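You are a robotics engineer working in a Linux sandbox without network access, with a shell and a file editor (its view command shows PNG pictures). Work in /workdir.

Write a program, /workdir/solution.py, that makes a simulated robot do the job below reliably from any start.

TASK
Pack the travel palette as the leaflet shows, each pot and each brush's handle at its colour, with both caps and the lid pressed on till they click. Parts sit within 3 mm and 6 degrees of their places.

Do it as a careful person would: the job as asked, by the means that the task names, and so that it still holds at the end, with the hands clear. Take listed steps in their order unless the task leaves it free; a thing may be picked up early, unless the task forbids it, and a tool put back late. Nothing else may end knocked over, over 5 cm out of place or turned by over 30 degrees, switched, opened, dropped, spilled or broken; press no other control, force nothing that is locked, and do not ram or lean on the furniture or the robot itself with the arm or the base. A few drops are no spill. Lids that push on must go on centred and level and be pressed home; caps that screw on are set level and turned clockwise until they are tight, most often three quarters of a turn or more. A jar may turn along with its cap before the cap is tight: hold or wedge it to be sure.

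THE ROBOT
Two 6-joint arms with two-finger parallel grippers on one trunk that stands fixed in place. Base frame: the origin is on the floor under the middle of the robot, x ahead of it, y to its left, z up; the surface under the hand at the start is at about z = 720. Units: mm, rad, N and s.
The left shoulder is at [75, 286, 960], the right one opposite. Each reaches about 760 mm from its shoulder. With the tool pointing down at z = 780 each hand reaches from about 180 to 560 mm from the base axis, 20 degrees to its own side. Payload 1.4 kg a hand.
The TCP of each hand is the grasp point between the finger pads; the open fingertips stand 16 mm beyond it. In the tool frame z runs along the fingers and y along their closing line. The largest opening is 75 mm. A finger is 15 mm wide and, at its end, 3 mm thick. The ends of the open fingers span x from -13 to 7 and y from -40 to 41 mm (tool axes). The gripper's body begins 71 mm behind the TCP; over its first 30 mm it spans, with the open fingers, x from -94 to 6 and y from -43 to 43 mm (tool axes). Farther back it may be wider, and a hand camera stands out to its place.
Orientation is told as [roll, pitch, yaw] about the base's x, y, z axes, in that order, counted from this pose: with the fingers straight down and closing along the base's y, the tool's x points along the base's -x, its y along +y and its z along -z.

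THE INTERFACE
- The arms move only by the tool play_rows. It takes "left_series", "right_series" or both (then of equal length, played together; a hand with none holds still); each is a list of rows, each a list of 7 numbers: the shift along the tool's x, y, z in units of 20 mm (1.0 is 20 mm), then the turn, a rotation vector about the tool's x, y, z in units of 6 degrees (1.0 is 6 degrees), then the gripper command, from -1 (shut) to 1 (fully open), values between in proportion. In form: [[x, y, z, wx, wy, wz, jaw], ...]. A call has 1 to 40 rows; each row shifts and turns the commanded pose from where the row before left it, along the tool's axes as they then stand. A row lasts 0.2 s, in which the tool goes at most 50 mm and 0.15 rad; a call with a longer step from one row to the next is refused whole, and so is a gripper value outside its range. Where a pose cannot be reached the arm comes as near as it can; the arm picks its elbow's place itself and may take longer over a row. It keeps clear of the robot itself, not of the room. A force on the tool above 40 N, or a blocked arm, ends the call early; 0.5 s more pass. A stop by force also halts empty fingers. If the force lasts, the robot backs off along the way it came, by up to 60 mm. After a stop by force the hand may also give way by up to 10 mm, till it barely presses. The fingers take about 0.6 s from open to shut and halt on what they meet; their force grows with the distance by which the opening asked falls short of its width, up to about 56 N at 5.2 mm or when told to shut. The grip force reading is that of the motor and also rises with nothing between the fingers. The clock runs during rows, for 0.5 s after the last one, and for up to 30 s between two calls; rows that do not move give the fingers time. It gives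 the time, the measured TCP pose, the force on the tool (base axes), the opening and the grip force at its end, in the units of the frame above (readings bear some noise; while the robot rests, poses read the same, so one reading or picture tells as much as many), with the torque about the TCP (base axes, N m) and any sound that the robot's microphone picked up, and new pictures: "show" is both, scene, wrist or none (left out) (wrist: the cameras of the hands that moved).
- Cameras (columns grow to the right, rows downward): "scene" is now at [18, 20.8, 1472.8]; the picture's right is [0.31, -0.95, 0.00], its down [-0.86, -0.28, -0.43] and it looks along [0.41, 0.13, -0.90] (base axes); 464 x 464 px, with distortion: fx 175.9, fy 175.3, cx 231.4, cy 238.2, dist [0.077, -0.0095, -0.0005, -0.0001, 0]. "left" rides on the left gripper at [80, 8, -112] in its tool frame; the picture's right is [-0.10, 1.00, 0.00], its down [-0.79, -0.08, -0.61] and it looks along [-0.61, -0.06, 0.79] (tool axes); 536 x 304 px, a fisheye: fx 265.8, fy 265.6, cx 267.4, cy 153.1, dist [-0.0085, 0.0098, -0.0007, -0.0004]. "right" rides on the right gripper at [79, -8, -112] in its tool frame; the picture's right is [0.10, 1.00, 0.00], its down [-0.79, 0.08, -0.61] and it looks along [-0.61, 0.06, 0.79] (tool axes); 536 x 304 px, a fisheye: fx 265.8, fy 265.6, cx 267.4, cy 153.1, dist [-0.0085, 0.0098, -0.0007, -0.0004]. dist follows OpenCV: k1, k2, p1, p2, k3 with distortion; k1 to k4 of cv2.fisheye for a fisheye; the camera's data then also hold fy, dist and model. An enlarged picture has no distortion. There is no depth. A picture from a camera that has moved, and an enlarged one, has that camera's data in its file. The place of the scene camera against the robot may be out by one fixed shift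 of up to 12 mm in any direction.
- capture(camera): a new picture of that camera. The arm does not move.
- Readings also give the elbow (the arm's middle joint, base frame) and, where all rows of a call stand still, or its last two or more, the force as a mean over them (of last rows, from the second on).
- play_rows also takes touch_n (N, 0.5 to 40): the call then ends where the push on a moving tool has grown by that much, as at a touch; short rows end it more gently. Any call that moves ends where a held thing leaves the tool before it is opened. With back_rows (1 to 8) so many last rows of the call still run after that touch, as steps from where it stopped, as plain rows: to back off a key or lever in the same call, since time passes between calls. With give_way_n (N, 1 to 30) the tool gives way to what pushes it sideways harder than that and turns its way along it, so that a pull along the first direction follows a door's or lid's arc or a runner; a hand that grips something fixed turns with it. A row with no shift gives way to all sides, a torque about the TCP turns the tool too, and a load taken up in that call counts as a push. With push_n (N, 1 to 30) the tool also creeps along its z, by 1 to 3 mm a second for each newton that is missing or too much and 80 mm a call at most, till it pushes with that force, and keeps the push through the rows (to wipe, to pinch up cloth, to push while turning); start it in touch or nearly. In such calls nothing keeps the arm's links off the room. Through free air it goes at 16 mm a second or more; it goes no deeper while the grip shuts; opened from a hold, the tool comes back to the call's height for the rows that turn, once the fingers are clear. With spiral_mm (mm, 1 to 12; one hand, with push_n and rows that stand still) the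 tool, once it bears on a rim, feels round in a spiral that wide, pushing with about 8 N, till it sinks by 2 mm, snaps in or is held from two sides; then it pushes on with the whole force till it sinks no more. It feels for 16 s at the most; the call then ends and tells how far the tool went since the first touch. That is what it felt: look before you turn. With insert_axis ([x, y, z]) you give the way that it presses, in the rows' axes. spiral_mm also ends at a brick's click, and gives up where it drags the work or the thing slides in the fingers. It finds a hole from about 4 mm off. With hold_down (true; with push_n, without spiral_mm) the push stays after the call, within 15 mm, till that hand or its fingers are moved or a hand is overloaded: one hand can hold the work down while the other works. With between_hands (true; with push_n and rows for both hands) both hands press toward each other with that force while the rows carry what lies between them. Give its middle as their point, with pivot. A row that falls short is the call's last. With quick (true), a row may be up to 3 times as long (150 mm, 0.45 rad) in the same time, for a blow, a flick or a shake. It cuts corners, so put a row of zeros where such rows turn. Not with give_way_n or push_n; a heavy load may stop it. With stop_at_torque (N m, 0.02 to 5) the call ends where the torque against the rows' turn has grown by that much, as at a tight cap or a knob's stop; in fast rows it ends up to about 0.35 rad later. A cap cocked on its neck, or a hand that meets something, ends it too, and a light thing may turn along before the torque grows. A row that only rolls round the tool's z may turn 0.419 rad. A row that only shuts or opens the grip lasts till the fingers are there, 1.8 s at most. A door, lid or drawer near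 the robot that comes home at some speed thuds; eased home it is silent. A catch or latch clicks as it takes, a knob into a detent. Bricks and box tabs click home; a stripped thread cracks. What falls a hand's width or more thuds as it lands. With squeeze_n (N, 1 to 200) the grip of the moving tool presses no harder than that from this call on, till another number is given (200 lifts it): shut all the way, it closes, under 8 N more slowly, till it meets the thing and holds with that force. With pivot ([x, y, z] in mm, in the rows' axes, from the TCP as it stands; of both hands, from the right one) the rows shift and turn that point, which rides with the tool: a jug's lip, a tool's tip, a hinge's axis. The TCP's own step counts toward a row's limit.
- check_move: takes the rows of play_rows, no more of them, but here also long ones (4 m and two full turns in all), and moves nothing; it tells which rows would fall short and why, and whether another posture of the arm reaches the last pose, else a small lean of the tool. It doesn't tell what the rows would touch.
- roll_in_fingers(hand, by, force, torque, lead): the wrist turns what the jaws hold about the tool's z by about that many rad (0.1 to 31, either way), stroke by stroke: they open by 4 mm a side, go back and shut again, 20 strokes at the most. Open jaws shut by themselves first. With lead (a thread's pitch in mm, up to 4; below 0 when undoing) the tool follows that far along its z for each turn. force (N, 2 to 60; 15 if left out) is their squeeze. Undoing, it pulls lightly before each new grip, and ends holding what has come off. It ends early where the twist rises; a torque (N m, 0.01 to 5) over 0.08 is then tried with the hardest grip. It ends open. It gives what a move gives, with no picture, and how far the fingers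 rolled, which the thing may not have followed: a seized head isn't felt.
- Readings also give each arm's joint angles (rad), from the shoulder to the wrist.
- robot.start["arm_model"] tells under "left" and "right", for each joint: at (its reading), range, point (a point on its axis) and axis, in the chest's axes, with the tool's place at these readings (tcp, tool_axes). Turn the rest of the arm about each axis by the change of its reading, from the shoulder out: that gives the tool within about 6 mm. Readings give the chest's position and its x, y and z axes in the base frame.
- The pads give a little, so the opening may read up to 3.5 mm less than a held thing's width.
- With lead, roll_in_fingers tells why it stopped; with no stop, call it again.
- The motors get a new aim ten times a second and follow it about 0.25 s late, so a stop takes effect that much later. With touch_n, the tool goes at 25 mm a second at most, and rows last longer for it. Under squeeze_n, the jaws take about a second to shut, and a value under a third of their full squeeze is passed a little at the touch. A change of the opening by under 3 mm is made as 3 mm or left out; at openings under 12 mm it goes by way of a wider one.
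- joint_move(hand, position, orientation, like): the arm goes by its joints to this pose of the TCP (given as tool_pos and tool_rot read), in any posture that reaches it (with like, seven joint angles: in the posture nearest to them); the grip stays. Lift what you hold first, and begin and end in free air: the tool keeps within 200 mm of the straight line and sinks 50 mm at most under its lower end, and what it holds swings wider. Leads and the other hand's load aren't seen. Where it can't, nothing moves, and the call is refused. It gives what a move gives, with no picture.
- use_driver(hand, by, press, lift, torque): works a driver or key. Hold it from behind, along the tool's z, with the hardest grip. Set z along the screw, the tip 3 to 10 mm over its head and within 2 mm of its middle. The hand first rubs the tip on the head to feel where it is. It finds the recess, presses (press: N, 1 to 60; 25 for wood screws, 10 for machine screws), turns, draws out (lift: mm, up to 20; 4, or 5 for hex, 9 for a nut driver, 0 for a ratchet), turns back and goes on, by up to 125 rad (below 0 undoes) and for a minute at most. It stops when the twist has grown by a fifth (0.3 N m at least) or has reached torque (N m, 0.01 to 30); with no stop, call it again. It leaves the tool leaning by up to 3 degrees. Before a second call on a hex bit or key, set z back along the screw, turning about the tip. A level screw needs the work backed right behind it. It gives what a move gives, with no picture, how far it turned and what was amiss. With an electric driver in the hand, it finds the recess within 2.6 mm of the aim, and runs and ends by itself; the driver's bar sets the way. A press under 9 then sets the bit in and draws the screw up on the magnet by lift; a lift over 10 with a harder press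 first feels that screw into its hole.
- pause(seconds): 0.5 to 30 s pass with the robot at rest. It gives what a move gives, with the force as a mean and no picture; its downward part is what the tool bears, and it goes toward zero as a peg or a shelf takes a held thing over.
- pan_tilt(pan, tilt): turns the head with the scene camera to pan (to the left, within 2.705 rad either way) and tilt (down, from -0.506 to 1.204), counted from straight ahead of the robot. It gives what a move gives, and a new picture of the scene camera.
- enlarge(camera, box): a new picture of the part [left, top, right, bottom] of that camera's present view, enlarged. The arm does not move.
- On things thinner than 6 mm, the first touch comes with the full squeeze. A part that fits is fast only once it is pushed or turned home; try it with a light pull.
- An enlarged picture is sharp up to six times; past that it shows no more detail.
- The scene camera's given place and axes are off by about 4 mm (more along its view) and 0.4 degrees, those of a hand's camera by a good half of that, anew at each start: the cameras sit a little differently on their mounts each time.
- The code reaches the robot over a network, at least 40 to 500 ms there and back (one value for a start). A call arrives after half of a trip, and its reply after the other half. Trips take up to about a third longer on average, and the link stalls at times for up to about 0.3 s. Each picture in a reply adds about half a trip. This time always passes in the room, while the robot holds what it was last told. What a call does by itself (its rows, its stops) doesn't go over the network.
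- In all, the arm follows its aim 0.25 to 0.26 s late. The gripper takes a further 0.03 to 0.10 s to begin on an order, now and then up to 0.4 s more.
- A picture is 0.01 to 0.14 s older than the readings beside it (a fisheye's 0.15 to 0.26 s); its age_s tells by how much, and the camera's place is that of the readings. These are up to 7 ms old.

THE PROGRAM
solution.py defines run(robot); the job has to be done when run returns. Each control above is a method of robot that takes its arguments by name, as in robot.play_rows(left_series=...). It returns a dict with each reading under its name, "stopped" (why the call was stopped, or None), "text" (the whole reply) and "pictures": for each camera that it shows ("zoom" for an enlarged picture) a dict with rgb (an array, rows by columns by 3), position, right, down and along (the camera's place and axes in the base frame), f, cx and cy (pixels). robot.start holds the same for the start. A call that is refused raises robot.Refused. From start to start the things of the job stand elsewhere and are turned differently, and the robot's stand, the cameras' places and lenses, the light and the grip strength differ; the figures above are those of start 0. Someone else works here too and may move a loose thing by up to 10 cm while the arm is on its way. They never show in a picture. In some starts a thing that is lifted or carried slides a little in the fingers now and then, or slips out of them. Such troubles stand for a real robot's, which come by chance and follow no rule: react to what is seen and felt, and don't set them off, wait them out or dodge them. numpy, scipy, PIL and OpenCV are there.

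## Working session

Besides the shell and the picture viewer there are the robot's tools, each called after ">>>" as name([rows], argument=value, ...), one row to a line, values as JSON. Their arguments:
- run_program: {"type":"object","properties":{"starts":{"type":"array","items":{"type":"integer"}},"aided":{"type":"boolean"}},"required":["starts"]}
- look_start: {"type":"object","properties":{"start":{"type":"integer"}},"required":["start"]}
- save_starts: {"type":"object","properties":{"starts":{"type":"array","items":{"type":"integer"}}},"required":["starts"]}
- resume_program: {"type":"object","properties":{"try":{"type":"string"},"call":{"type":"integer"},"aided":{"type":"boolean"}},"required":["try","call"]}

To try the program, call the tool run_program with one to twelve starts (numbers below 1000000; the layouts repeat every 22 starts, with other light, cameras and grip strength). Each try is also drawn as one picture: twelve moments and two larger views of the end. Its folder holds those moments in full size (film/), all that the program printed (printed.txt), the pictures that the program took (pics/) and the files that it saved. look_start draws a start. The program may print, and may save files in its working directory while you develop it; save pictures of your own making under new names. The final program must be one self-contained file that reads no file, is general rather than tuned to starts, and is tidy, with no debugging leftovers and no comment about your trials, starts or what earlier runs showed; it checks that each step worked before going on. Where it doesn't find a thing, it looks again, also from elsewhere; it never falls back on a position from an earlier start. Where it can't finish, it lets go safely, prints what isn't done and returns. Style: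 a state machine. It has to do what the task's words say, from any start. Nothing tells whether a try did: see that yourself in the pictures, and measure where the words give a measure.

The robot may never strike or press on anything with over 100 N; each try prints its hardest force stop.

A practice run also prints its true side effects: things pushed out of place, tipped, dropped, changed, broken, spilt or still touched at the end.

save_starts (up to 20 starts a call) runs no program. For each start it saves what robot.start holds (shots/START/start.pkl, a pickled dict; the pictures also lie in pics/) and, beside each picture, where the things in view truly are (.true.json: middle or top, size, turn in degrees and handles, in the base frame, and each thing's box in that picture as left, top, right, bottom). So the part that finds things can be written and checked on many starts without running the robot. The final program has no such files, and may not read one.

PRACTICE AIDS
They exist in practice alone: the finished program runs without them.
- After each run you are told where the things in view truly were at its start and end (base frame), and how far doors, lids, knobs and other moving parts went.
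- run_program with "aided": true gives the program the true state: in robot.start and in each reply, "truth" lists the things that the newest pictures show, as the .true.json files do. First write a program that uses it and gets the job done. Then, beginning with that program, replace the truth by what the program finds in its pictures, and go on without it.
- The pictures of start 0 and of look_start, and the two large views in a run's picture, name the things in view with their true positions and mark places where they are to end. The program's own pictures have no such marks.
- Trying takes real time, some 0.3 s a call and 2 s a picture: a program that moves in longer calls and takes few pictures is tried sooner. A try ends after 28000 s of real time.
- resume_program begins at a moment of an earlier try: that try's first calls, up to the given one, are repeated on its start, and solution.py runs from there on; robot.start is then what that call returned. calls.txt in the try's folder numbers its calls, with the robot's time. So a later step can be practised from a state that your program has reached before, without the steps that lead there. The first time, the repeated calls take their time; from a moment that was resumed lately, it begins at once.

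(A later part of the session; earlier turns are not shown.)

View /workdir/pics/m.png

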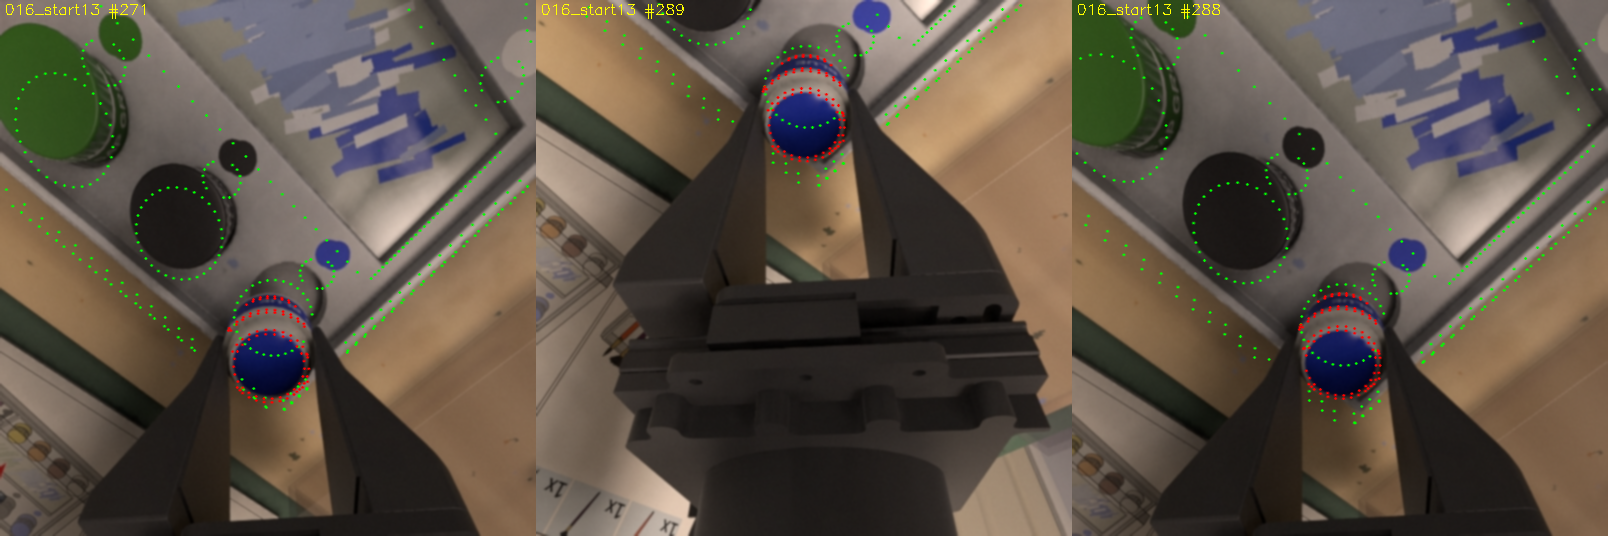

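```bash
cd /workdir/dev; awk '/PLAN lamp black pot left/{f=1} /#150/{f=0} f' ../runs/016_start13/debug.txt | cut -c1-130 | head -14; echo; awk '/PLAN blue pot cap/{f=1} f' ../runs/016_start20/debug.txt | cut -c1-140 | head -40
```

```text
#104 189s PLAN lamp black pot left -11/-4>12/-5 final
#113 206s PLAN lamp black pot left 0/-9>12/-10 final
  #115 track A1 s0.91 c0.64 [-0.2  0.1  0. ] z747.2 tilt0
  #118 track A1 s0.83 c0.62 [-0.  0.  0.] z747.2 tilt0
  #122 lower from [0. 0.] to [0.2 1.  0.3 0.2 0.1] gap 0.0 F 0.4
  #123 grasp open 33.6 [-0.3  0.  -0.3  0.  -0.1 -0.2]
  #125 inspect 1 held [-0.3 -0.1 -0.5  0.1  0.  -0.2] to go [ 15.3  -2.7 -27.4  -0.   -1.5  -0.5] misfit 16.4
  #127 inspect 1 held [ 1.9  0.1 -4.8  0.2 -9.1 -0.1] to go [ 10.1   1.1 -29.2  -1.9   8.6  -0.4] misfit 11.8
  #132 inspect 1 held [ 2.3  0.1 -5.4  0.3 -9.  -0.1] to go [ 2.4 -1.3 -6.6  1.7  6.2 -0.9] misfit 4.1
  #136 inspect 1 held [ 2.4  0.1 -5.7  0.3 -9.1 -0.1] to go [ 3.1 -0.9 -6.1  1.7  6.8  0.3] misfit 4.6
  #140 inspect 1 held [ 3.9  0.2 -6.7  0.4 -6.4 -0.1] to go [ 3.9 -0.6 -7.1  2.4  4.3 -0.2] misfit 5.0
  #144 inspect 1 held [ 3.9  0.2 -6.7  0.4 -6.4 -0.1] to go [ 4.3 -0.4 -6.9  1.1  4.4  0. ] misfit 5.3
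  #149 lower from [ 5.  -1.4] to [ 3.9 -0.7  1.2  4.5 -0. ] gap 9.2 F 2.2
  #153 inspect 1 held [ 2.8  0.2 -5.9  0.4 -8.1 -0.1] to go [  4.7  -0.7 -26.9   0.7   6.1   0. ] misfit 6.0

#382 560s PLAN blue pot cap right -23/-39>36/-19 [225.3 -49.2 734.7]
  #384 track A0 s0.97 c0.85 [ 2.3 -5.9 -9.3] z731.4 tilt1
#385 570s PLAN blue pot cap left 0/-23>-48/-25 final
  #387 track A0 s0.92 c0.84 [-0.4  4.7  6.3] z737.7 tilt2
  #390 track A0 s0.82 c0.79 [-0.   0.4 -1.1] z736.6 tilt1
  #395 lower from [0. 0.] to [ 1.2 -2.5 -0.1 -0.1 -0.2] gap -1.1 F 0.9
  #396 grasp open 34.2 [ 0.7 -0.  -2.5  0.  -0.1 -0. ]
  #398 inspect 1 held [ 1.2  0.2 -1.3  0.  -0.   0. ] to go [  0.7  -1.2 -31.5  -0.    0.    0.3] misfit 1.4
  #403 inspect 1 held [ 0.8  0.4 -0.7  0.1 -0.   0. ] to go [  3.4  -3.4 -15.4  -1.1  -1.1   0.2] misfit 5.3
  #407 inspect 1 held [ 0.9  0.5 -0.6  0.1 -0.   0. ] to go [  1.1  -1.4 -11.6  -0.5  -0.3   0.2] misfit 2.0
  #409 inspect 1 held [ 0.9  0.4 -0.7  0.  -0.   0. ] to go [  0.3  -0.7 -12.9  -0.3  -0.2   0.1] misfit 0.9
  #413 lower from [ 0.3 -0.7] to [ 1.2 -2.  -0.7 -0.4 -0. ] gap 9.2 F 3.4
  #417 inspect 1 held [ 0.7  0.4 -0.5  0.   0.  -0. ] to go [  2.7  -2.9 -29.7  -0.7  -1.2   0.1] misfit 4.4
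  #417 AGAIN blue pot cap
  #422 inspect 1 held [ 0.6  0.4 -0.4  0.   0.  -0. ] to go [  1.8  -1.9 -15.6  -0.6  -0.5   0.2] misfit 2.9
  #426 inspect 1 held [ 0.6  0.4 -0.3 -0.   0.  -0. ] to go [  2.4  -2.5 -15.3  -0.8  -1.    0.5] misfit 4.0
  #430 inspect 1 held [ 0.1  0.5  0.1 -0.  -2.  -0. ] to go [  2.9  -2.7 -14.5   0.6   0.4   0.2] misfit 3.9
  #433 inspect 1 held [ 0.4  0.4  0.  -0.  -2.1 -0. ] to go [ -0.1   0.6 -12.4  -0.2  -0.   -0.2] misfit 0.6
  #437 lower from [-0.1  0.6] to [ 1.2 -1.8 -1.  -0.6  0. ] gap 7.9 F 1.5
  #442 inspect 1 held [ 0.2  0.4  0.1 -0.1 -2.  -0. ] to go [  0.5  -2.6 -30.5  -1.   -1.2   0.5] misfit 3.2
  #442 AGAIN blue pot cap
  #447 inspect 1 held [ 0.4  0.3  0.  -0.1 -2.  -0.1] to go [  0.2  -0.1 -14.7  -0.1  -0.2   0.2] misfit 0.4
  #450 lower from [ 0.2 -0.1] to [ 1.1 -2.7 -1.2 -0.7  0.3] gap 14.4 F 3.9
  #455 inspect 1 held [ 0.3  0.3  0.1 -0.1 -2.  -0.1] to go [ -3.9  -2.9 -38.9  -1.3  -0.9   0.5] misfit 5.1
  #455 AGAIN blue pot cap
  #460 inspect 1 held [ 0.2  0.4  0.2 -0.1 -2.  -0.1] to go [  0.8  -0.7 -13.4  -0.3  -0.4   0.3] misfit 1.3
  #464 inspect 1 held [ 0.2  0.5  0.2 -0.1 -2.  -0.1] to go [  1.2  -0.8 -13.1  -0.3  -0.6   0.3] misfit 1.7
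  #468 inspect 1 held [ 0.2  0.5  0.1 -0.1 -2.  -0. ] to go [  1.4  -0.8 -13.   -0.2  -0.4   0.3] misfit 1.8
  #472 inspect 1 held [ 0.3  0.6 -0.1 -0.1 -2.3 -0. ] to go [  1.4  -0.9 -13.2  -0.   -0.3   0.1] misfit 1.8
  #479 lower from [ 1.  -0.9] to [ 0.2 -2.1 -0.7 -0.3  0.3] gap 7.2 F 4.4
  #484 press False [  0.4  -0.8 -14.6  -0.7   0.2   0.4] F 31.9
  #492 inspect 1 held [ 1.8  0.4 -3.6 -0.1 -3.6 -0.1] to go [ -1.6  -4.4 -31.   -0.1  -0.4   0.1] misfit 4.7
  #492 AGAIN blue pot cap
  #497 inspect 1 held [ 2.1  0.4 -3.9 -0.1 -2.4 -0.1] to go [  1.4  -0.1 -14.2  -1.   -1.1   0.3] misfit 1.7
  #501 inspect 1 held [ 2.1  0.4 -3.9 -0.1 -2.4 -0. ] to go [  3.   -0.9 -12.   -0.2  -0.7   0. ] misfit 3.3
  #504 inspect 1 held [ 2.1  0.4 -3.9 -0.  -2.4 -0. ] to go [  0.6  -0.4 -12.5   0.1  -0.2  -0.1] misfit 0.8
  #508 lower from [ 0.6 -0.4] to [ 2.  -1.4 -0.3 -0.4 -0. ] gap 8.7 F 4.1
  #512 inspect 1 held [ 2.2  0.3 -4.  -0.  -1.7 -0. ] to go [  1.5  -3.7 -28.8  -1.   -1.    0.1] misfit 4.3
  #512 AGAIN blue pot cap
  #517 inspect 1 held [ 2.4  0.4 -4.2 -0.  -1.7 -0. ] to go [  0.9  -0.8 -16.2  -0.2  -0.3   0.4] misfit 1.4
```

```bash
cd /workdir/dev; wc -l src/*.py; cat src/a_geometry.py src/b_view.py
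```

```text
  115 src/a_geometry.py
  189 src/b_view.py
  153 src/c_tray.py
  238 src/d_parts.py
   87 src/e_ground.py
  363 src/f_arm.py
  180 src/g_plan.py
  484 src/h_task.py
 1809 total
"""Packs the travel palette: pots, then caps, then brushes, then the lid.

The head camera surveys the table, the hand cameras guide every grasp and every
placement, and each arm's errors are learnt from pictures of the tray.
Lengths are in mm and angles in rad. The world frame is the robot's base frame
as the head camera first sees it.
"""
import itertools
from dataclasses import dataclass, field

import cv2
import numpy as np
from scipy.spatial.transform import Rotation

# ---------------------------------------------------------------- geometry

X, Y, Z = np.eye(3)
DEG = np.pi / 180
TOOL_DOWN = np.diag([-1.0, 1.0, -1.0])
norm = np.linalg.norm


def unit(v):
    return v / (norm(v, axis=-1, keepdims=True) + 1e-12)


def turn(vector):
    return Rotation.from_rotvec(vector).as_matrix()


def turn_of(matrix):
    return Rotation.from_matrix(matrix).as_rotvec()


def angle_between(a, b):
    return np.arctan2(norm(np.cross(a, b), axis=-1), np.sum(a * b, axis=-1))


def swing(a, b):
    """The smallest rotation that takes direction a to direction b."""
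    axis = np.cross(a, b)
    if norm(axis) < 1e-9:
        axis = np.cross(a, X if abs(a[0]) < 0.9 else Y)
    return turn(unit(axis) * angle_between(a, b))


def tool_axes(yaw, pitch):
    """Fingers down, turned by yaw and pointing outward by pitch."""
    return turn(Z * yaw) @ turn(-Y * pitch) @ TOOL_DOWN


def circle(centre, radius, angles):
    """Points and tangents of a circle about the z axis."""
    c, s = np.cos(angles), np.sin(angles)
    return centre + radius * np.c_[c, s, 0 * c], np.c_[-s, c, 0 * c]


def around(count):
    return (np.arange(count) + 0.5) * 2 * np.pi / count


def segment(a, b, count):
    """Points and tangents inside the straight line from a to b."""
    a, b = np.array(a, float), np.array(b, float)
    share = np.linspace(0, 1, count + 2)[1:-1, None]
    return a + (b - a) * share, np.tile(unit(b - a), (count, 1))


def rectangle(x0, x1, y0, y1, z, count):
    corners = [(x0, y0, z), (x1, y0, z), (x1, y1, z), (x0, y1, z)]
    return [segment(corners[i - 1], corners[i], count) for i in range(4)]


def corners_of(box):
    return np.array(list(itertools.product(box[0:2], box[2:4], box[4:6])), float)


def joined(edges):
    return np.vstack([e[0] for e in edges]), np.vstack([e[1] for e in edges])


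class Pose:
    """A rigid placement: position p and rotation matrix R."""

    def __init__(self, p=(0, 0, 0), R=np.eye(3)):
        self.p, self.R = np.array(p, float), np.array(R, float)

    def __matmul__(self, other):
        return Pose(self.p + self.R @ other.p, self.R @ other.R)

    def __call__(self, points):
        return self.p + np.asarray(points, float) @ self.R.T

    def __sub__(self, other):
        """The shift and turn, in world axes, that lead from other to self."""
        return np.r_[self.p - other.p, turn_of(self.R @ other.R.T)]

    @property
    def inv(self):
        return Pose(-self.p @ self.R, self.R.T)

    @property
    def axis(self):
        return self.R[:, 2]

    def shifted(self, shift):
        return Pose(self.p + shift, self.R)

    def nudged(self, step):
        return Pose(self.p + step[:3], turn(step[3:]) @ self.R)

    def toward(self, other, share):
        return self.nudged((other - self) * share)


# ---------------------------------------------------------------- pictures

# Ranges of hue (degrees), saturation and brightness (the board's is 1).
PAINTS = {
    "red": ((346, 367), (0.52, 2), (0.25, 9)),
    "brown": ((6, 26), (0.28, 0.73), (0.08, 0.90)),
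    "orange": ((13, 35), (0.58, 2), (0.18, 9)),
    "brass": ((37, 50), (0.42, 0.72), (0.35, 9)),
    "yellow": ((44, 62), (0.58, 2), (0.25, 9)),
    "green": ((70, 118), (0.32, 2), (0.10, 9)),
    "azure": ((206, 228), (0.38, 2), (0.20, 9)),
    "blue": ((227, 260), (0.33, 2), (0.12, 9)),
    "purple": ((292, 346), (0.27, 2), (0.20, 9)),
    "white": (None, (-1, 0.26), (0.40, 9)),
    "black": (None, (-1, 0.36), (-1, 0.45)),
    "board": ((27, 44), (0.25, 0.52), (0.35, 9)),
    "table": ((90, 165), (0.09, 0.34), (0.22, 0.9)),
    "cloth": ((204, 230), (0.14, 0.40), (0.20, 9)),
}


def within(value, limits, softness):
    inside = np.minimum(value - limits[0], limits[1] - value)
    return np.clip(inside / softness + 0.5, 0, 1)


def camera_pose(picture):
    u, _, v = np.linalg.svd(np.array([picture["right"], picture["down"], picture["along"]]).T)
    return Pose(picture["position"], u @ v)


class View:
    """An enlarged (pinhole) picture and the pose of the camera that took it."""

    def __init__(self, picture, pose, balance=(1, 1, 1)):
        self.pose = pose
        self.f = float(picture["f"])
        self.centre = np.array([picture["cx"], picture["cy"]], float)
        self.raw = cv2.GaussianBlur(picture["rgb"].astype(np.float32), (0, 0), 0.8)
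        self.size = np.array(self.raw.shape[1::-1])
        self.free = np.ones(self.raw.shape[:2], np.uint8)
        self.set_balance(balance)

    def set_balance(self, balance):
        self.rgb = self.raw * np.float32(balance)
        self.hue, self.saturation, value = cv2.split(cv2.cvtColor(self.rgb + 2, cv2.COLOR_RGB2HSV))
        self.brightness, self.paints = value / np.percentile(value, 70), {}
        board = self.paint("board") > 0.9
        if board.mean() > 0.03:
            self.brightness = value / np.median(value[board])
        self.paints = {}

    def paint(self, name):
        """For each pixel, how well it matches a paint, from 0 to 1."""
        if name not in self.paints:
            hues, saturations, values = PAINTS[name]
            match = within(self.saturation, saturations, 0.1) * within(self.brightness, values, 0.14)
            if hues:
                middle = np.mean(hues)
                match *= within((self.hue - middle + 180) % 360 - 180 + middle, hues, 6)
            else:
                match *= 1 - np.maximum(self.paint("table"), self.paint("cloth"))
            self.paints[name] = match.astype(np.float32)
        return self.paints[name]

    def depth(self, points):
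        return (points - self.pose.p) @ self.pose.axis

    def project(self, points):
        local = (np.asarray(points, float) - self.pose.p) @ self.pose.R
        return local[..., :2] / np.maximum(local[..., 2:], 1.0) * self.f + self.centre

    def ray(self, pixels):
        flat = (np.asarray(pixels, float) - self.centre) / self.f
        return np.concatenate([flat, np.ones_like(flat[..., :1])], -1) @ self.pose.R.T

    def hit(self, pixels, z):
        """Where the rays through pixels meet the level plane at height z."""
        ray = self.ray(pixels)
        return self.pose.p + ray * (z - self.pose.p[2]) / np.minimum(ray[..., 2:], -1e-3)

    def sample(self, image, pixels):
        grid = np.asarray(pixels, np.float32).reshape(len(pixels), -1, 2)
        values = cv2.remap(image, grid[..., 0], grid[..., 1], cv2.INTER_LINEAR)
        return values.reshape(np.shape(pixels)[:-1] + image.shape[2:])

    def shows(self, points, free=None):
        pixels = self.project(points)
        inside = (pixels > 3).all(-1) & (pixels < self.size - 4).all(-1) & (self.depth(points) > 20)
        column, row = np.clip(pixels, 0, self.size - 1).astype(int).T
        return inside & ((self.free if free is None else free)[row, column] > 0)

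    def cover(self, mask, points, margin=0):
        """Clears the outline of a convex body in a mask."""
        points = points[self.depth(points) > 10]
        if len(points) > 2:
            hull = cv2.convexHull(np.clip(self.project(points), -4e3, 4e3).astype(np.int32))
            cv2.fillConvexPoly(mask, hull, 0)
            if margin:
                cv2.polylines(mask, [hull], True, 0, 2 * margin)


@dataclass
class Fit:
    """A body's pose as measured in one view."""
    pose: Pose
    information: np.ndarray = field(default_factory=lambda: np.zeros((6, 6)))
    matched: int = 0
    support: float = 0.0
    colour: float = 0.0

    @property
    def score(self):
        return self.support + self.colour


def spread(shift, tilt):
    """The information matrix of a pose that is known to these deviations."""
    return np.diag(1 / np.r_[np.ones(3) * shift, np.ones(3) * tilt] ** 2)


def edge_profiles(view, points, tangents, reach):
    """Contrast across projected edges, in half pixel steps from -reach to reach."""
    pixels = view.project(points)
    along = unit(view.project(points + 0.1 * tangents) - pixels)
    across = np.c_[-along[:, 1], along[:, 0]]
    steps = np.arange(-reach - 1, reach + 1.1, 0.5)
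    grid = (pixels[:, None, None] + across[:, None, None] * steps[:, None, None]
            + along[:, None, None] * np.array([-1.5, 0, 1.5])[:, None])
    colours = np.sqrt(view.sample(view.rgb, grid).mean(2) + 10) * 20
    return pixels, across, steps[1:-1], norm(colours[:, 2:] - colours[:, :-2], axis=2)


def find_edges(view, points, tangents, reach):
    """For each edge point: its normal, the offset to the edge that is seen, and if there is one."""
    _, across, steps, contrast = edge_profiles(view, points, tangents, reach)
    before, middle, after = contrast[:, :-2], contrast[:, 1:-1], contrast[:, 2:]
    peaks = middle * ((middle >= before) & (middle >= after))
    best = np.argmax(np.sqrt(peaks) / (1 + (steps[1:-1] / reach) ** 2), axis=1)
    a, b, c, peak = (v[np.arange(len(points)), best] for v in (before, middle, after, peaks))
    offset = steps[best + 1] + 0.5 * np.clip(0.5 * (a - c) / np.minimum(a - 2 * b + c, -1e-6), -1, 1)
    return across, offset, peak > 3


def pixel_rates(view, pose, points, directions):
    """How the pixels of a body's points move along directions with the body's pose."""
    local = (points - view.pose.p) @ view.pose.R
    slant = -np.sum(directions * local[:, :2], axis=1) / local[:, 2]
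    rate = (np.c_[directions, slant] * view.f / local[:, 2:]) @ view.pose.R.T
    return np.c_[rate, np.cross(points - pose.p, rate)]


def fit_edges(view, edges_at, pose, prior, reaches, free=None, mean=None):
    """Moves a body till its edges lie on those of the picture."""
    mean, fit = mean or pose, Fit(pose)
    for reach in reaches:
        points, tangents = edges_at(pose, view.pose.p)
        shown = view.shows(points, free)
        if shown.sum() < 12:
            return Fit(pose)
        points, tangents = points[shown], tangents[shown]
        across, offset, found = find_edges(view, points, tangents, reach)
        rates = pixel_rates(view, pose, points, across)
        step, scale = np.zeros(6), max(0.6, reach / 4)
        for _ in range(6):
            weight = found / (1 + ((offset - rates @ step) / scale) ** 2) / (2 * scale) ** 2
            information = (rates.T * weight) @ rates
            step = np.linalg.solve(information + prior, (rates.T * weight) @ offset - prior @ (pose - mean))
        pose = pose.nudged(step)
        matched = found & (np.abs(offset - rates @ step) < 0.9)
        fit = Fit(pose, information, int(matched.sum()), float(matched.mean()))
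    return fit


def slide_edges(view, edges_at, pose, reach, free=None):
    """Shifts a body across the view to where its edges meet the most contrast."""
    points, tangents = edges_at(pose, view.pose.p)
    shown = view.shows(points, free)
    if shown.sum() < 12:
        return pose
    points = points[shown]
    _, across, steps, contrast = edge_profiles(view, points, tangents[shown], 1.5 * reach)
    contrast = cv2.GaussianBlur(np.minimum(contrast, 15), (13, 1), 2.5)
    shifts = np.array(list(itertools.product(np.arange(-reach, reach + 1), repeat=2)))
    index = np.round((shifts @ across.T - steps[0]) * 2).astype(int)
    best = shifts[np.argmax(contrast[np.arange(len(points)), index].sum(1))]
    return pose.shifted(view.pose.R[:, :2] @ best * np.median(view.depth(points)) / view.f)
```

```bash
cd /workdir/dev; cat src/c_tray.py src/e_ground.py
```

```text
# ---------------------------------------------------------------- the tray
# The tray's frame lies under its middle on the board, x across it, y along it.

TABLE_Z, BOARD_Z = 720.0, 729.0
BOARD_HALF = (165.0, 440.0)
WORK_AREA = (-235, 290, -530, 530)
LEAFLET, LEAFLET_SLOPE = (183, 345, -175, 285), 1.75
REST_X, REST_Y, REST_SLOTS = (-54.5, 27.4), (-303, -188), (-199.5, -246, -291.5)
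DECK, WELL_FLOOR, BAY_FLOOR, MIXING_FLOOR, LEDGE, LIP = 15.2, 4.4, 4.8, 7.7, 17.4, 26.0
WELL_X, WELL_RADIUS, DOT_X, BAY_DOT_X = 75.0, 18.16, 45.65, -73.22
WELL_Y = 122.56 - 54.07 * np.arange(4)
WELLS = {paint: np.array([side * WELL_X, y, WELL_FLOOR])
         for side, paints in ((1, ("blue", "black", "green", "red")),
                              (-1, ("white", "brown", "orange", "yellow")))
         for paint, y in zip(paints, WELL_Y)}
SLOTS = {"black": -85.63, "purple": -111.6, "orange": -137.6}
MIXING = (-34.24, 34.24, -58.74, 141.61)
LIP_INNER, LIP_OUTER, LEDGE_OUTER = (103.77, 151.36), (107.26, 154.98), (111.3, 159.1)
DIVIDER = (-71.87, -68.33)
RIBS = ((34.45, 6.5), (-47.31, 5.45))
RIB_HALF, NOTCH, RIB_TOP = 2.87, 14.0, 20.1
DOTS = ([(paint, np.array([np.sign(well[0]) * DOT_X + 1, well[1], DECK])) for paint, well in WELLS.items()]
        + [(paint, np.array([BAY_DOT_X - 1, y, BAY_FLOOR])) for paint, y in SLOTS.items()])


def centred(half):
    return (-half[0], half[0], -half[1], half[1])


def frame_boxes(inner, outer, top):
    return [(-outer[0], outer[0], -outer[1], -inner[1], 0, top), (-outer[0], outer[0], inner[1], outer[1], 0, top),
            (-outer[0], -inner[0], -outer[1], outer[1], 0, top), (inner[0], outer[0], -outer[1], outer[1], 0, top)]


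def tray_walls():
    boxes = frame_boxes(LIP_INNER, LEDGE_OUTER, LEDGE) + frame_boxes(LIP_INNER, LIP_OUTER, LIP)
    boxes.append((-LIP_INNER[0], LIP_INNER[0], *DIVIDER, 0, LIP))
    for x, half in RIBS:
        boxes.append((x - RIB_HALF, x + RIB_HALF, -LIP_INNER[1], DIVIDER[0], 0, NOTCH))
        ends = [DIVIDER[0]] + [y + side * half for y in SLOTS.values() for side in (1, -1)] + [-LIP_INNER[1]]
        boxes += [(x - RIB_HALF, x + RIB_HALF, low, high, 0, RIB_TOP) for high, low in zip(ends[::2], ends[1::2])]
    return np.array(boxes)


def dab(x, y, z, first, second):
    """The outline of a colour dot, which is two overlapping discs (dx, dy, radius)."""
    return [circle(np.array([x + dx, y + dy, z]), radius, np.radians(angles))
            for (dx, dy, radius), angles in ((first, np.arange(34, 200, 22.5)), (second, np.arange(236, 360, 22.5)))]


def tray_marks():
    """Edges that can't be mistaken for their neighbours."""
    edges = rectangle(*MIXING, DECK, 30)
    for x, y, _ in WELLS.values():
        edges.append(circle(np.array([x, y, DECK]), WELL_RADIUS, around(32)))
        edges += dab(np.sign(x) * DOT_X, y, DECK, (0.35, 1.25, 6.18), (1.83, -1.43, 5.8))
    for y in SLOTS.values():
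        edges += dab(BAY_DOT_X, y, BAY_FLOOR, (-1.88, 1.24, 7.87), (0.01, -1.91, 7.31))
    return edges


def tray_lines():
    edges = (rectangle(*centred(LIP_OUTER), LIP, 40) + rectangle(*centred(LIP_INNER), LIP, 40)
             + rectangle(*centred(LEDGE_OUTER), LEDGE, 40))
    edges += [segment((-LIP_INNER[0], y, LIP), (LIP_INNER[0], y, LIP), 30) for y in DIVIDER]
    for (x, half), y, side in itertools.product(RIBS, SLOTS.values(), (-1, 1)):
        edges.append(segment((x + side * RIB_HALF, y - half, NOTCH), (x + side * RIB_HALF, y + half, NOTCH), 3))
        edges.append(segment((x - RIB_HALF, y + side * half, RIB_TOP), (x + RIB_HALF, y + side * half, RIB_TOP), 2))
    return edges


TRAY_WALLS = tray_walls()


def behind_boxes(points, eye, boxes):
    rays = unit(eye - points)[:, None] + 1e-9
    low, high = ((side - points[:, None]) / rays for side in (boxes[:, 0::2] + 0.05, boxes[:, 1::2] - 0.05))
    enter, leave = np.minimum(low, high).max(2), np.maximum(low, high).min(2)
    return ((leave > enter) & (leave > 0)).any(1)


def edge_model(edges, boxes):
    """A function that gives those edges of a body which its boxes don't hide."""
    points, tangents = joined(edges)

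    def edges_at(pose, eye):
        seen = ~behind_boxes(points, pose.inv(eye), boxes)
        return pose(points[seen]), tangents[seen] @ pose.R.T
    return edges_at


TRAY_MARKS = edge_model(tray_marks(), TRAY_WALLS)
TRAY_EDGES = edge_model(tray_marks() + tray_lines(), TRAY_WALLS)


def search_tray(view, guess, reach, turns):
    """Finds the pattern of colour dots within reach of a guess; gives a rough pose or None."""
    cell, slack = 2.0, 5
    axis = np.arange(-reach - 190, reach + 190, cell)
    plane = np.stack(np.meshgrid(axis, axis, [DECK], indexing="ij"), -1)[:, :, 0]
    pixels = view.project(guess(plane))
    dots = [dot for dot in DOTS if dot[0] not in ("white", "black")]
    white = view.sample(view.paint("white"), pixels)
    spots, loose = {}, {}
    for paint in {dot[0] for dot in dots}:
        flat = view.sample(view.paint(paint), pixels)
        spots[paint] = (cv2.GaussianBlur(flat, (0, 0), 1.5) - 1.3 * cv2.blur(flat, (13, 13))) * cv2.blur(white, (13, 13))
        loose[paint] = cv2.GaussianBlur(cv2.dilate(spots[paint].clip(0, 0.2), np.ones((slack, slack))), (0, 0), 1)
    span, best = int(2 * reach / cell), (0, None)
    for angle in turns:
        starts = [np.round((turn(Z * angle) @ point + 190)[:2] / cell).astype(int) for _, point in dots]
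        total = sum(loose[paint][i:i + span, j:j + span] for (paint, _), (i, j) in zip(dots, starts))
        if total.max() > best[0]:
            best = total.max(), np.array(starts) + np.unravel_index(total.argmax(), total.shape), angle, total
    if best[1] is None:
        return None
    pairs = []
    for (paint, point), (i, j) in zip(dots, best[1]):
        patch = spots[paint][i - slack:i + slack + 1, j - slack:j + slack + 1]
        if patch.max() > 0.05:
            weight = (patch - 0.5 * patch.max()).clip(0)[..., None]
            near = pixels[i - slack:i + slack + 1, j - slack:j + slack + 1]
            pairs.append((point, (near * weight).sum((0, 1)) / weight.sum()))
    if len(pairs) < 3:
        return None
    shift = np.array(np.unravel_index(best[3].argmax(), best[3].shape)) * cell - reach
    start = pose = guess @ Pose([*shift, 0], turn(Z * best[2]))
    points, seen = (np.array(column) for column in zip(*pairs))
    prior = spread(15, 0.05)
    for _ in range(5):
        miss = seen - view.project(pose(points))
        weight = np.tile(1 / (1 + norm(miss, axis=1) ** 2 / 9), 2)
        rates = np.vstack([pixel_rates(view, pose, pose(points), np.tile(d, (len(points), 1))) for d in np.eye(2)])
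        pose = pose.nudged(np.linalg.solve((rates.T * weight) @ rates + prior,
                                           (rates.T * weight) @ miss.T.ravel() - prior @ (pose - start)))
    return pose


def fit_tray(view, pose, prior, free=None, reach=6):
    rough = fit_edges(view, TRAY_MARKS, pose, prior, (reach, (reach + 2) / 2), free)
    return fit_edges(view, TRAY_EDGES, rough.pose, prior, (3, 2, 2), free, pose)


def white_balance(view, tray):
    """Gains that make the tray's deck grey, or None if too little of it shows."""
    points = tray([(side * x, y, DECK) for side in (1, -1) for x in (45, 58, 92) for y in WELL_Y[1:] + 27])
    points = points[view.shows(points)]
    if len(points) < 5:
        return None
    colours = view.sample(view.raw, view.project(points))
    return np.median(colours.mean(1, keepdims=True) / colours, axis=0)


# ---------------------------------------------------------------- heights

class Ground:
    """A map of heights in the world, on a millimetre grid in the board's frame."""
    LOW, SIZE = np.array([-330, -660]), (760, 1320)

    def __init__(self, board, heights):
        self.board, self.heights, self.grown = board, heights, {}

    @classmethod
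    def bare(cls, board, tray):
        """The table, the board, the leaflet, the brush rests and the empty tray."""
        ground = cls(board, np.full(cls.SIZE, TABLE_Z, np.float32))
        ground.fill(board, *centred(BOARD_HALF), 0)
        for x in range(*LEAFLET[:2]):
            ground.fill(board, x, x + 1, *LEAFLET[2:], TABLE_Z - BOARD_Z + (x - LEAFLET[0]) * LEAFLET_SLOPE)
        for x in REST_X:
            ground.fill(board, x - RIB_HALF, x + RIB_HALF, *REST_Y, RIB_TOP + 1)
            for y in REST_SLOTS:
                ground.fill(board, x - RIB_HALF, x + RIB_HALF, y - 6, y + 6, NOTCH + 1)
        ground.fill(tray, -LIP_INNER[0], LIP_INNER[0], DIVIDER[0], LIP_INNER[1], DECK)
        ground.fill(tray, -LIP_INNER[0], LIP_INNER[0], -LIP_INNER[1], DIVIDER[0], BAY_FLOOR)
        ground.fill(tray, *MIXING, MIXING_FLOOR)
        for well in WELLS.values():
            ground.draw(ground.heights, tray(circle(well, 19, around(32))[0]), BOARD_Z + WELL_FLOOR)
        for box in sorted(TRAY_WALLS, key=lambda box: box[5]):
            ground.fill(tray, *box[:4], box[5])
        return ground

    def cells(self, points):
        index = np.round(self.board.inv(points)[..., :2] - self.LOW).astype(int)
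        return np.clip(index[..., 0], 0, self.SIZE[0] - 1), np.clip(index[..., 1], 0, self.SIZE[1] - 1)

    def draw(self, heights, points, z):
        return cv2.fillConvexPoly(heights, cv2.convexHull(np.int32(np.c_[self.cells(points)][:, ::-1])), float(z))

    def fill(self, frame, x0, x1, y0, y1, z):
        self.draw(self.heights, frame(corners_of((x0, x1, y0, y1, 0, 0))), BOARD_Z + z)

    def with_parts(self, parts):
        heights = self.heights.copy()
        for part in parts:
            for points in map(part.pose, part.shape.solids):
                np.maximum(heights, self.draw(np.zeros_like(heights), points, points[:, 2].max()), out=heights)
        return Ground(self.board, heights)

    def under(self, points, margin=0):
        """The greatest height within a margin of each point."""
        if margin not in self.grown:
            disc = cv2.getStructuringElement(cv2.MORPH_ELLIPSE, (2 * margin + 1,) * 2)
            self.grown[margin] = cv2.dilate(self.heights, disc)
        return self.grown[margin][self.cells(points)]

    def uneven(self, point):
        return np.ptp(self.under(circle(point, 18, around(24))[0])) > 4

    def seat_levels(self, part, places, R):
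        """For a level part at each of these places, the heights at which it may rest."""
        if part.kind == "brush":
            floors = self.under(places[:, None] + np.outer(np.arange(-90, 50), R[:, 2])).max(1, keepdims=True)
        elif part.kind == "lid":
            floors = np.percentile(self.under(places[:, None] + part.shape.skin @ R.T), [50, 90], axis=1).T
        else:
            floors = self.under(places[:, None] + circle(0 * Z, 5, around(6))[0])
        return floors + (LID_DROP if part.kind == "lid" else -(part.shape.hull @ R[2]).min())

    def seated(self, part, pose):
        """The nearest pose in which a part rests level on the ground, or None if it seems to lean or hover."""
        axis = unit(pose.axis * ([0, 0, 1] if abs(pose.axis[2]) > 0.5 else [1, 1, 0]))
        R = swing(pose.axis, axis) @ pose.R
        rise = min(self.seat_levels(part, pose.p[None], R)[0] - pose.p[2], key=abs)
        return None if leaning(pose) or abs(rise) > 10 else Pose(pose.p + Z * rise, R)

    def rested(self, part, pose, eye):
        """Slides a part along the line of sight to where it rests on the ground."""
        skin = part.shape.skin @ pose.R.T
        skin = skin[skin[:, 2] < skin[:, 2].min() + 16]
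        levels = np.arange(TABLE_Z, BOARD_Z + 45) - (np.vstack(part.shape.solids) @ pose.R[2]).min()
        places = eye + np.outer((levels - eye[2]) / (pose.p[2] - eye[2]), pose.p - eye)
        points = places[:, None] + skin
        clear = (points[..., 2] > self.under(points) - 0.6).all(1)
        level = clear & (np.abs(self.seat_levels(part, places, pose.R) - levels[:, None]) < 0.7).any(1)
        if level.any() and not leaning(pose):
            return Pose(places[level][np.abs(levels[level] - pose.p[2]).argmin()], pose.R)
        return Pose(places[np.argmax(clear)], pose.R)
```

```bash
cd /workdir/dev; cat src/d_parts.py
```

```text
# ---------------------------------------------------------------- the parts

class Turned:
    """A body of revolution about z, given by rings (z, radius, paint above it, is a sharp edge)."""

    def __init__(self, rings, bulk=()):
        self.z, self.r = (np.array([ring[i] for ring in rings], float) for i in (0, 1))
        self.paints = [ring[2] for ring in rings[:-1]]
        self.sharp = [i for i, ring in enumerate(rings) if ring[3]]
        self.normals = unit(np.c_[np.diff(self.z), -np.diff(self.r)])
        self.rings = np.array([circle(Z * z, r, around(20))[0] for z, r in zip(self.z, self.r)])
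        self.hull = self.rings.reshape(-1, 3)
        self.radius = self.r.max()
        self.solids = [self.hull, *bulk]
        run = np.r_[0, np.cumsum(np.hypot(np.diff(self.z), np.diff(self.r)))]
        self.skin = np.vstack([circle(Z * np.interp(s, run, self.z), max(np.interp(s, run, self.r) - 1, 0), around(12))[0]
                               for s in np.linspace(0, run[-1], int(run[-1] / 4))])

    def hidden(self, points, eye):
        share = (self.z - points[:, 2:]) / (eye[2] - points[:, 2:] + 1e-9)
        crossing = points[:, None, :2] + share[..., None] * (eye - points)[:, None, :2]
        return ((share > 1e-6) & (share < 1) & (norm(crossing, axis=2) < self.r - 0.4)).any(1)

    def edges(self, pose, eye):
        eye, edges = pose.inv(eye), []
        facing, distance = np.arctan2(eye[1], eye[0]), norm(eye[:2])
        for i in self.sharp:
            angles = facing + around(int(np.clip(2.2 * self.r[i], 12, 40)))
            points, tangents = circle(Z * self.z[i], self.r[i], angles)
            rays = unit(eye - points)
            rays = np.c_[rays[:, 0] * np.cos(angles) + rays[:, 1] * np.sin(angles), rays[:, 2]]
            seen = (rays @ self.normals[i - 1:i + 1].T > 0.15).any(1)
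            edges.append((points[seen], tangents[seen]))
        for i in np.flatnonzero(np.diff(self.z) > 5) if distance > 1.5 * self.radius else ():
            for side in (1, -1):
                angle = np.array([facing + side * np.arccos(self.r[i] / distance)])
                ends = [circle(Z * self.z[k], self.r[k], angle)[0][0] for k in (i, i + 1)]
                edges.append(segment(*ends, int((self.z[i + 1] - self.z[i]) / 3)))
        points, tangents = joined(edges)
        seen = ~self.hidden(points, eye)
        return pose(points[seen]), tangents[seen] @ pose.R.T

    def patches(self, pose, eye):
        """Convex pieces (points, paint), the farthest first."""
        level = pose.inv(eye)[2]
        below = [i for i in range(len(self.paints)) if self.z[i] + self.z[i + 1] < 2 * level]
        above = [i for i in reversed(range(len(self.paints))) if i not in below]
        return [(pose(self.rings[i:i + 2].reshape(-1, 3)), self.paints[i]) for i in above + below]


class Bar:
    """The lid's handle, along x; the clear shell under it hardly shows."""

    def __init__(self, half, paint):
        x, y, z = half
        box = np.array([-x, x, -y, y, -z, z])
        lines = [segment((-x + 2, j * y, k * z), (x - 2, j * y, k * z), 22) for j in (1, -1) for k in (1, -1)]
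        lines += [segment((i * x, 1 - y, k * z), (i * x, y - 1, k * z), 7) for i in (1, -1) for k in (1, -1)]
        lines += [segment((i * x, j * y, 1 - z), (i * x, j * y, z - 1), 5) for i in (1, -1) for j in (1, -1)]
        self.edges = edge_model(lines, box[None])
        self.hull, self.paints, self.radius = corners_of(box), [paint], y
        self.solids = [self.hull, corners_of((*centred(LID_HALF), -LID_DROP, -z))]
        self.skin = joined(rectangle(*centred(np.array(LID_HALF) - 1), -LID_DROP, 40))[0]

    def patches(self, pose, eye):
        return [(pose(self.hull), self.paints[0])]


POT_HALF, CAP_HALF, CAP_RADIUS, LID_HALF = 18.25, 5.7, 17.55, (159.0, 111.5)
LID_SHELL, HANDLE_HALF = 32.0, (39.6, 6.65, 8.0)
LID_DROP = LID_SHELL + HANDLE_HALF[2]


def pot_shape(paint, capped):
    """A pot about the middle of its capped height."""
    rings = [(0, 0, "white", False), (0, 15.3, "white", True), (1.6, 16.9, "white", True),
             (5.0, 17.05, paint, paint != "white"), (21.55, 17.15, "white", paint != "white")]
    if capped:
        rings += [(25.1, CAP_RADIUS, paint, True), (36.2, CAP_RADIUS, paint, True), (36.5, 0, None, False)]
    else:
        rings += [(24.7, 17.1, "white", True), (26.0, 13.6, "white", False), (32.8, 13.65, "white", True),
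                  (32.8, 12.2, paint, paint != "white"), (32.8, 0, None, False)]
    return Turned([(z - POT_HALF, *rest) for z, *rest in rings])


def cap_shape(paint):
    return Turned([(-CAP_HALF, 0, paint, False), (-CAP_HALF, CAP_RADIUS, paint, True),
                   (CAP_HALF - 0.3, CAP_RADIUS, paint, True), (CAP_HALF, 0, None, False)])


def brush_shape(paint):
    """A brush's handle and ferrule about the middle of the whole brush, bristles toward z."""
    rings = [(-97.5, 0, paint, False), (-97.5, 3.05, paint, True), (-50, 4.05, paint, False),
             (-20, 4.6, paint, False), (10, 5.25, paint, False),
             (45, 5.05, "brass", True), (54, 4.55, "brass", False), (54, 0, None, False)]
    return Turned(rings, [corners_of((-6, 6, -9, 9, 54, 97.5))])


@dataclass(eq=False)
class Part:
    name: str
    kind: str
    paint: str
    shape: object
    goal: Pose
    pose: Pose = None
    lost: bool = True
    packed: bool = False
    clicked: bool = False
    attempts: int = 0

    @property
    def slim(self):
        return self.kind in ("brush", "lid")

    @property
    def snaps(self):
        return self.kind in ("cap", "lid")


def leaflet_parts():
    """All parts in the leaflet's order, with their places in the tray's frame."""
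    pots = {"red": "cadmium red", "green": "sap green", "black": "lamp black", "blue": "cobalt blue",
            "yellow": "lemon yellow", "orange": "raw sienna", "brown": "burnt sienna", "white": "titanium white"}
    brushes = {"black": "short flat", "purple": "fan blender", "orange": "sable"}
    open_pots = ("white", "blue")
    parts = [Part(name + " pot", "pot", paint, pot_shape(paint, paint not in open_pots), Pose(WELLS[paint] + Z * POT_HALF))
             for paint, name in pots.items()]
    parts += [Part(paint + " pot cap", "cap", paint, cap_shape(paint), Pose(WELLS[paint] + Z * (2 * POT_HALF - CAP_HALF)))
              for paint in open_pots]
    parts += [Part(name + " brush", "brush", paint, brush_shape(paint), Pose([0, SLOTS[paint], NOTCH + 5], swing(Z, X)))
              for paint, name in brushes.items()]
    lid = Part("lid", "lid", "azure", Bar(HANDLE_HALF, "azure"), Pose(Z * (LEDGE + LID_DROP), turn(Z * np.pi / 2)))
    return parts + [lid]


def match_colours(view, part, poses, slack, free):
    """Slides each pose across the view to where the part's colours match best; gives (quality, pose) pairs."""
    cell = 1.5 if not part.slim else 1.0
    middle, depth = view.project(poses[0].p), view.depth(poses[0].p)
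    step, margin = cell * view.f / depth, int(slack / cell)
    outline = (view.project(np.vstack([pose(part.shape.hull) for pose in poses])) - middle) / step
    low = np.maximum(np.floor(outline.min(0)) - 3, -200).astype(int)
    high = np.minimum(np.ceil(outline.max(0)) + 3, 200).astype(int)
    grid = middle + step * np.stack(np.meshgrid(*(np.arange(a - margin, b + margin) for a, b in zip(low, high))), -1)
    usable = view.sample(free, grid).astype(np.float32)
    paints = sorted(set(part.shape.paints))
    maps = {paint: view.sample(view.paint(paint), grid) for paint in paints}
    results = []
    for pose in poses:
        labels = np.zeros((high - low)[::-1], np.uint8)
        for points, paint in part.shape.patches(pose, view.pose.p):
            corners = ((view.project(points) - middle) / step - low).clip(-1e3, 1e3)
            cv2.fillConvexPoly(labels, cv2.convexHull((corners * 16).astype(np.int32)), paints.index(paint) + 1, shift=4)
        body = (labels > 0).astype(np.float32)
        surround = cv2.dilate(body, np.ones((5, 5))) - body
        total = -cv2.matchTemplate(maps[part.paint] * usable, surround, cv2.TM_CCORR)
        for i, paint in enumerate(paints):
            total += cv2.matchTemplate((2 * maps[paint] - 1) * usable, np.float32(labels == i + 1), cv2.TM_CCORR)
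        total /= 0.8 * cv2.matchTemplate(usable, body, cv2.TM_CCORR) + 0.2 * body.sum() + 1
        row, column = np.unravel_index(total.argmax(), total.shape)
        shift = view.pose.R[:, :2] @ [column - margin, row - margin] * cell
        results.append((float(total.max()), pose.shifted(shift)))
    return sorted(results, key=lambda result: -result[0])


def fit_part(view, part, pose, prior, free, mean=None):
    """Fits a part's edges from a pose that is within about 2 mm across the view."""
    reach = float(np.clip(np.round(2.2 * view.f / view.depth(pose.p)), 2, 7))
    fit = fit_edges(view, part.shape.edges, pose, prior, (reach, (reach + 2) // 2, 2, 2), free, mean)
    fit.colour = match_colours(view, part, [fit.pose], 0, free)[0][0]
    return fit


def stances(part):
    """The ways in which a pot or cap may stand, lean or lie."""
    tilts = [(0, 0)] + [(25 * DEG, a) for a in around(8)]
    if part.kind == "pot":
        tilts += [(90 * DEG, a) for a in around(16)] + [(180 * DEG, 0)]
    return [turn(tilt * np.array([np.cos(a), np.sin(a), 0])) for tilt, a in tilts]


def leaning(pose):
    return 0.17 < abs(pose.axis[2]) < 0.985


def rough_places(view, part, board, free):
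    """Lists of poses, one list for each patch of the part's colour that may be the part."""
    cell = 1.5 if part.slim else 3.0
    height = {"pot": 20, "cap": 8, "brush": 19, "lid": LID_DROP}[part.kind]
    x0, x1, y0, y1 = WORK_AREA
    plane = board(np.stack(np.meshgrid(np.arange(x0, x1, cell), np.arange(y0, y1, cell), [height]), -1)[:, :, 0])
    pixels = view.project(plane)
    flat = view.sample(view.paint(part.paint) * free, pixels) * (view.depth(plane) > 20)
    if not part.slim:
        flat = cv2.morphologyEx(flat, cv2.MORPH_TOPHAT, np.ones((23, 23)))
        blob = cv2.GaussianBlur(flat, (0, 0), 3) - 0.7 * cv2.blur(flat, (25, 25))
        peaks = np.argwhere((blob == cv2.dilate(blob, np.ones((9, 9)))) & (blob > 0.12))
        peaks = sorted(peaks, key=lambda peak: -blob[tuple(peak)])[:8]
        return [[Pose(plane[tuple(peak)], R) for R in stances(part)] for peak in peaks]
    count, labels = cv2.connectedComponents(cv2.morphologyEx(np.uint8(flat > 0.5), cv2.MORPH_CLOSE, np.ones((3, 3))))
    places = []
    for label in np.flatnonzero(np.bincount(labels.ravel())[1:] > 120) + 1:
        points = plane[labels == label]
        variances, axes = np.linalg.eigh(np.cov(points.T))
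        length, width = np.sqrt(12 * variances[:0:-1])
        if part.kind == "brush" and 70 < length < 190 and width < 25:
            places += [[Pose(points.mean(0) + 22 * along, swing(Z, along))] for along in (axes[:, 2], -axes[:, 2])]
        elif part.kind == "lid" and 55 < length < 125 and width < 40:
            yaw = np.arctan2(axes[1, 2], axes[0, 2])
            places.append([Pose(points.mean(0), turn(Z * (yaw + a * DEG))) for a in range(-8, 9, 2)])
    return places


def best_stances(view, part, poses, ground, free, slack):
    """Fits the poses that suit both the ground and the colours in the view; gives fits, the best first."""
    poses = [ground.rested(part, pose, view.pose.p) for pose in poses]
    uneven = not part.slim and ground.uneven(poses[0].p)
    poses = [pose for pose in poses if uneven or not leaning(pose)]
    fits = []
    for quality, pose in match_colours(view, part, poses, slack, free)[:4]:
        if quality > 0:
            pose = ground.rested(part, pose, view.pose.p)
            give = 0.15 if leaning(pose) else 0.025
            fit = fit_part(view, part, pose, spread(4, [give, give, 0.2]), free)
            fit.colour -= leaning(pose) * (0.25 if part.kind == "pot" else 0.05)
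            fits.append(fit)
    return sorted(fits, key=lambda fit: -fit.score)


def search_part(view, part, ground, free):
    """Looks for a part all over the work area; gives one fit for each likely place, the best first."""
    fits = []
    for poses in rough_places(view, part, ground.board, free):
        fits += best_stances(view, part, poses, ground, free, 25 if part.kind == "brush" else 13)[:1]
    return sorted(fits, key=lambda fit: -fit.score)
```

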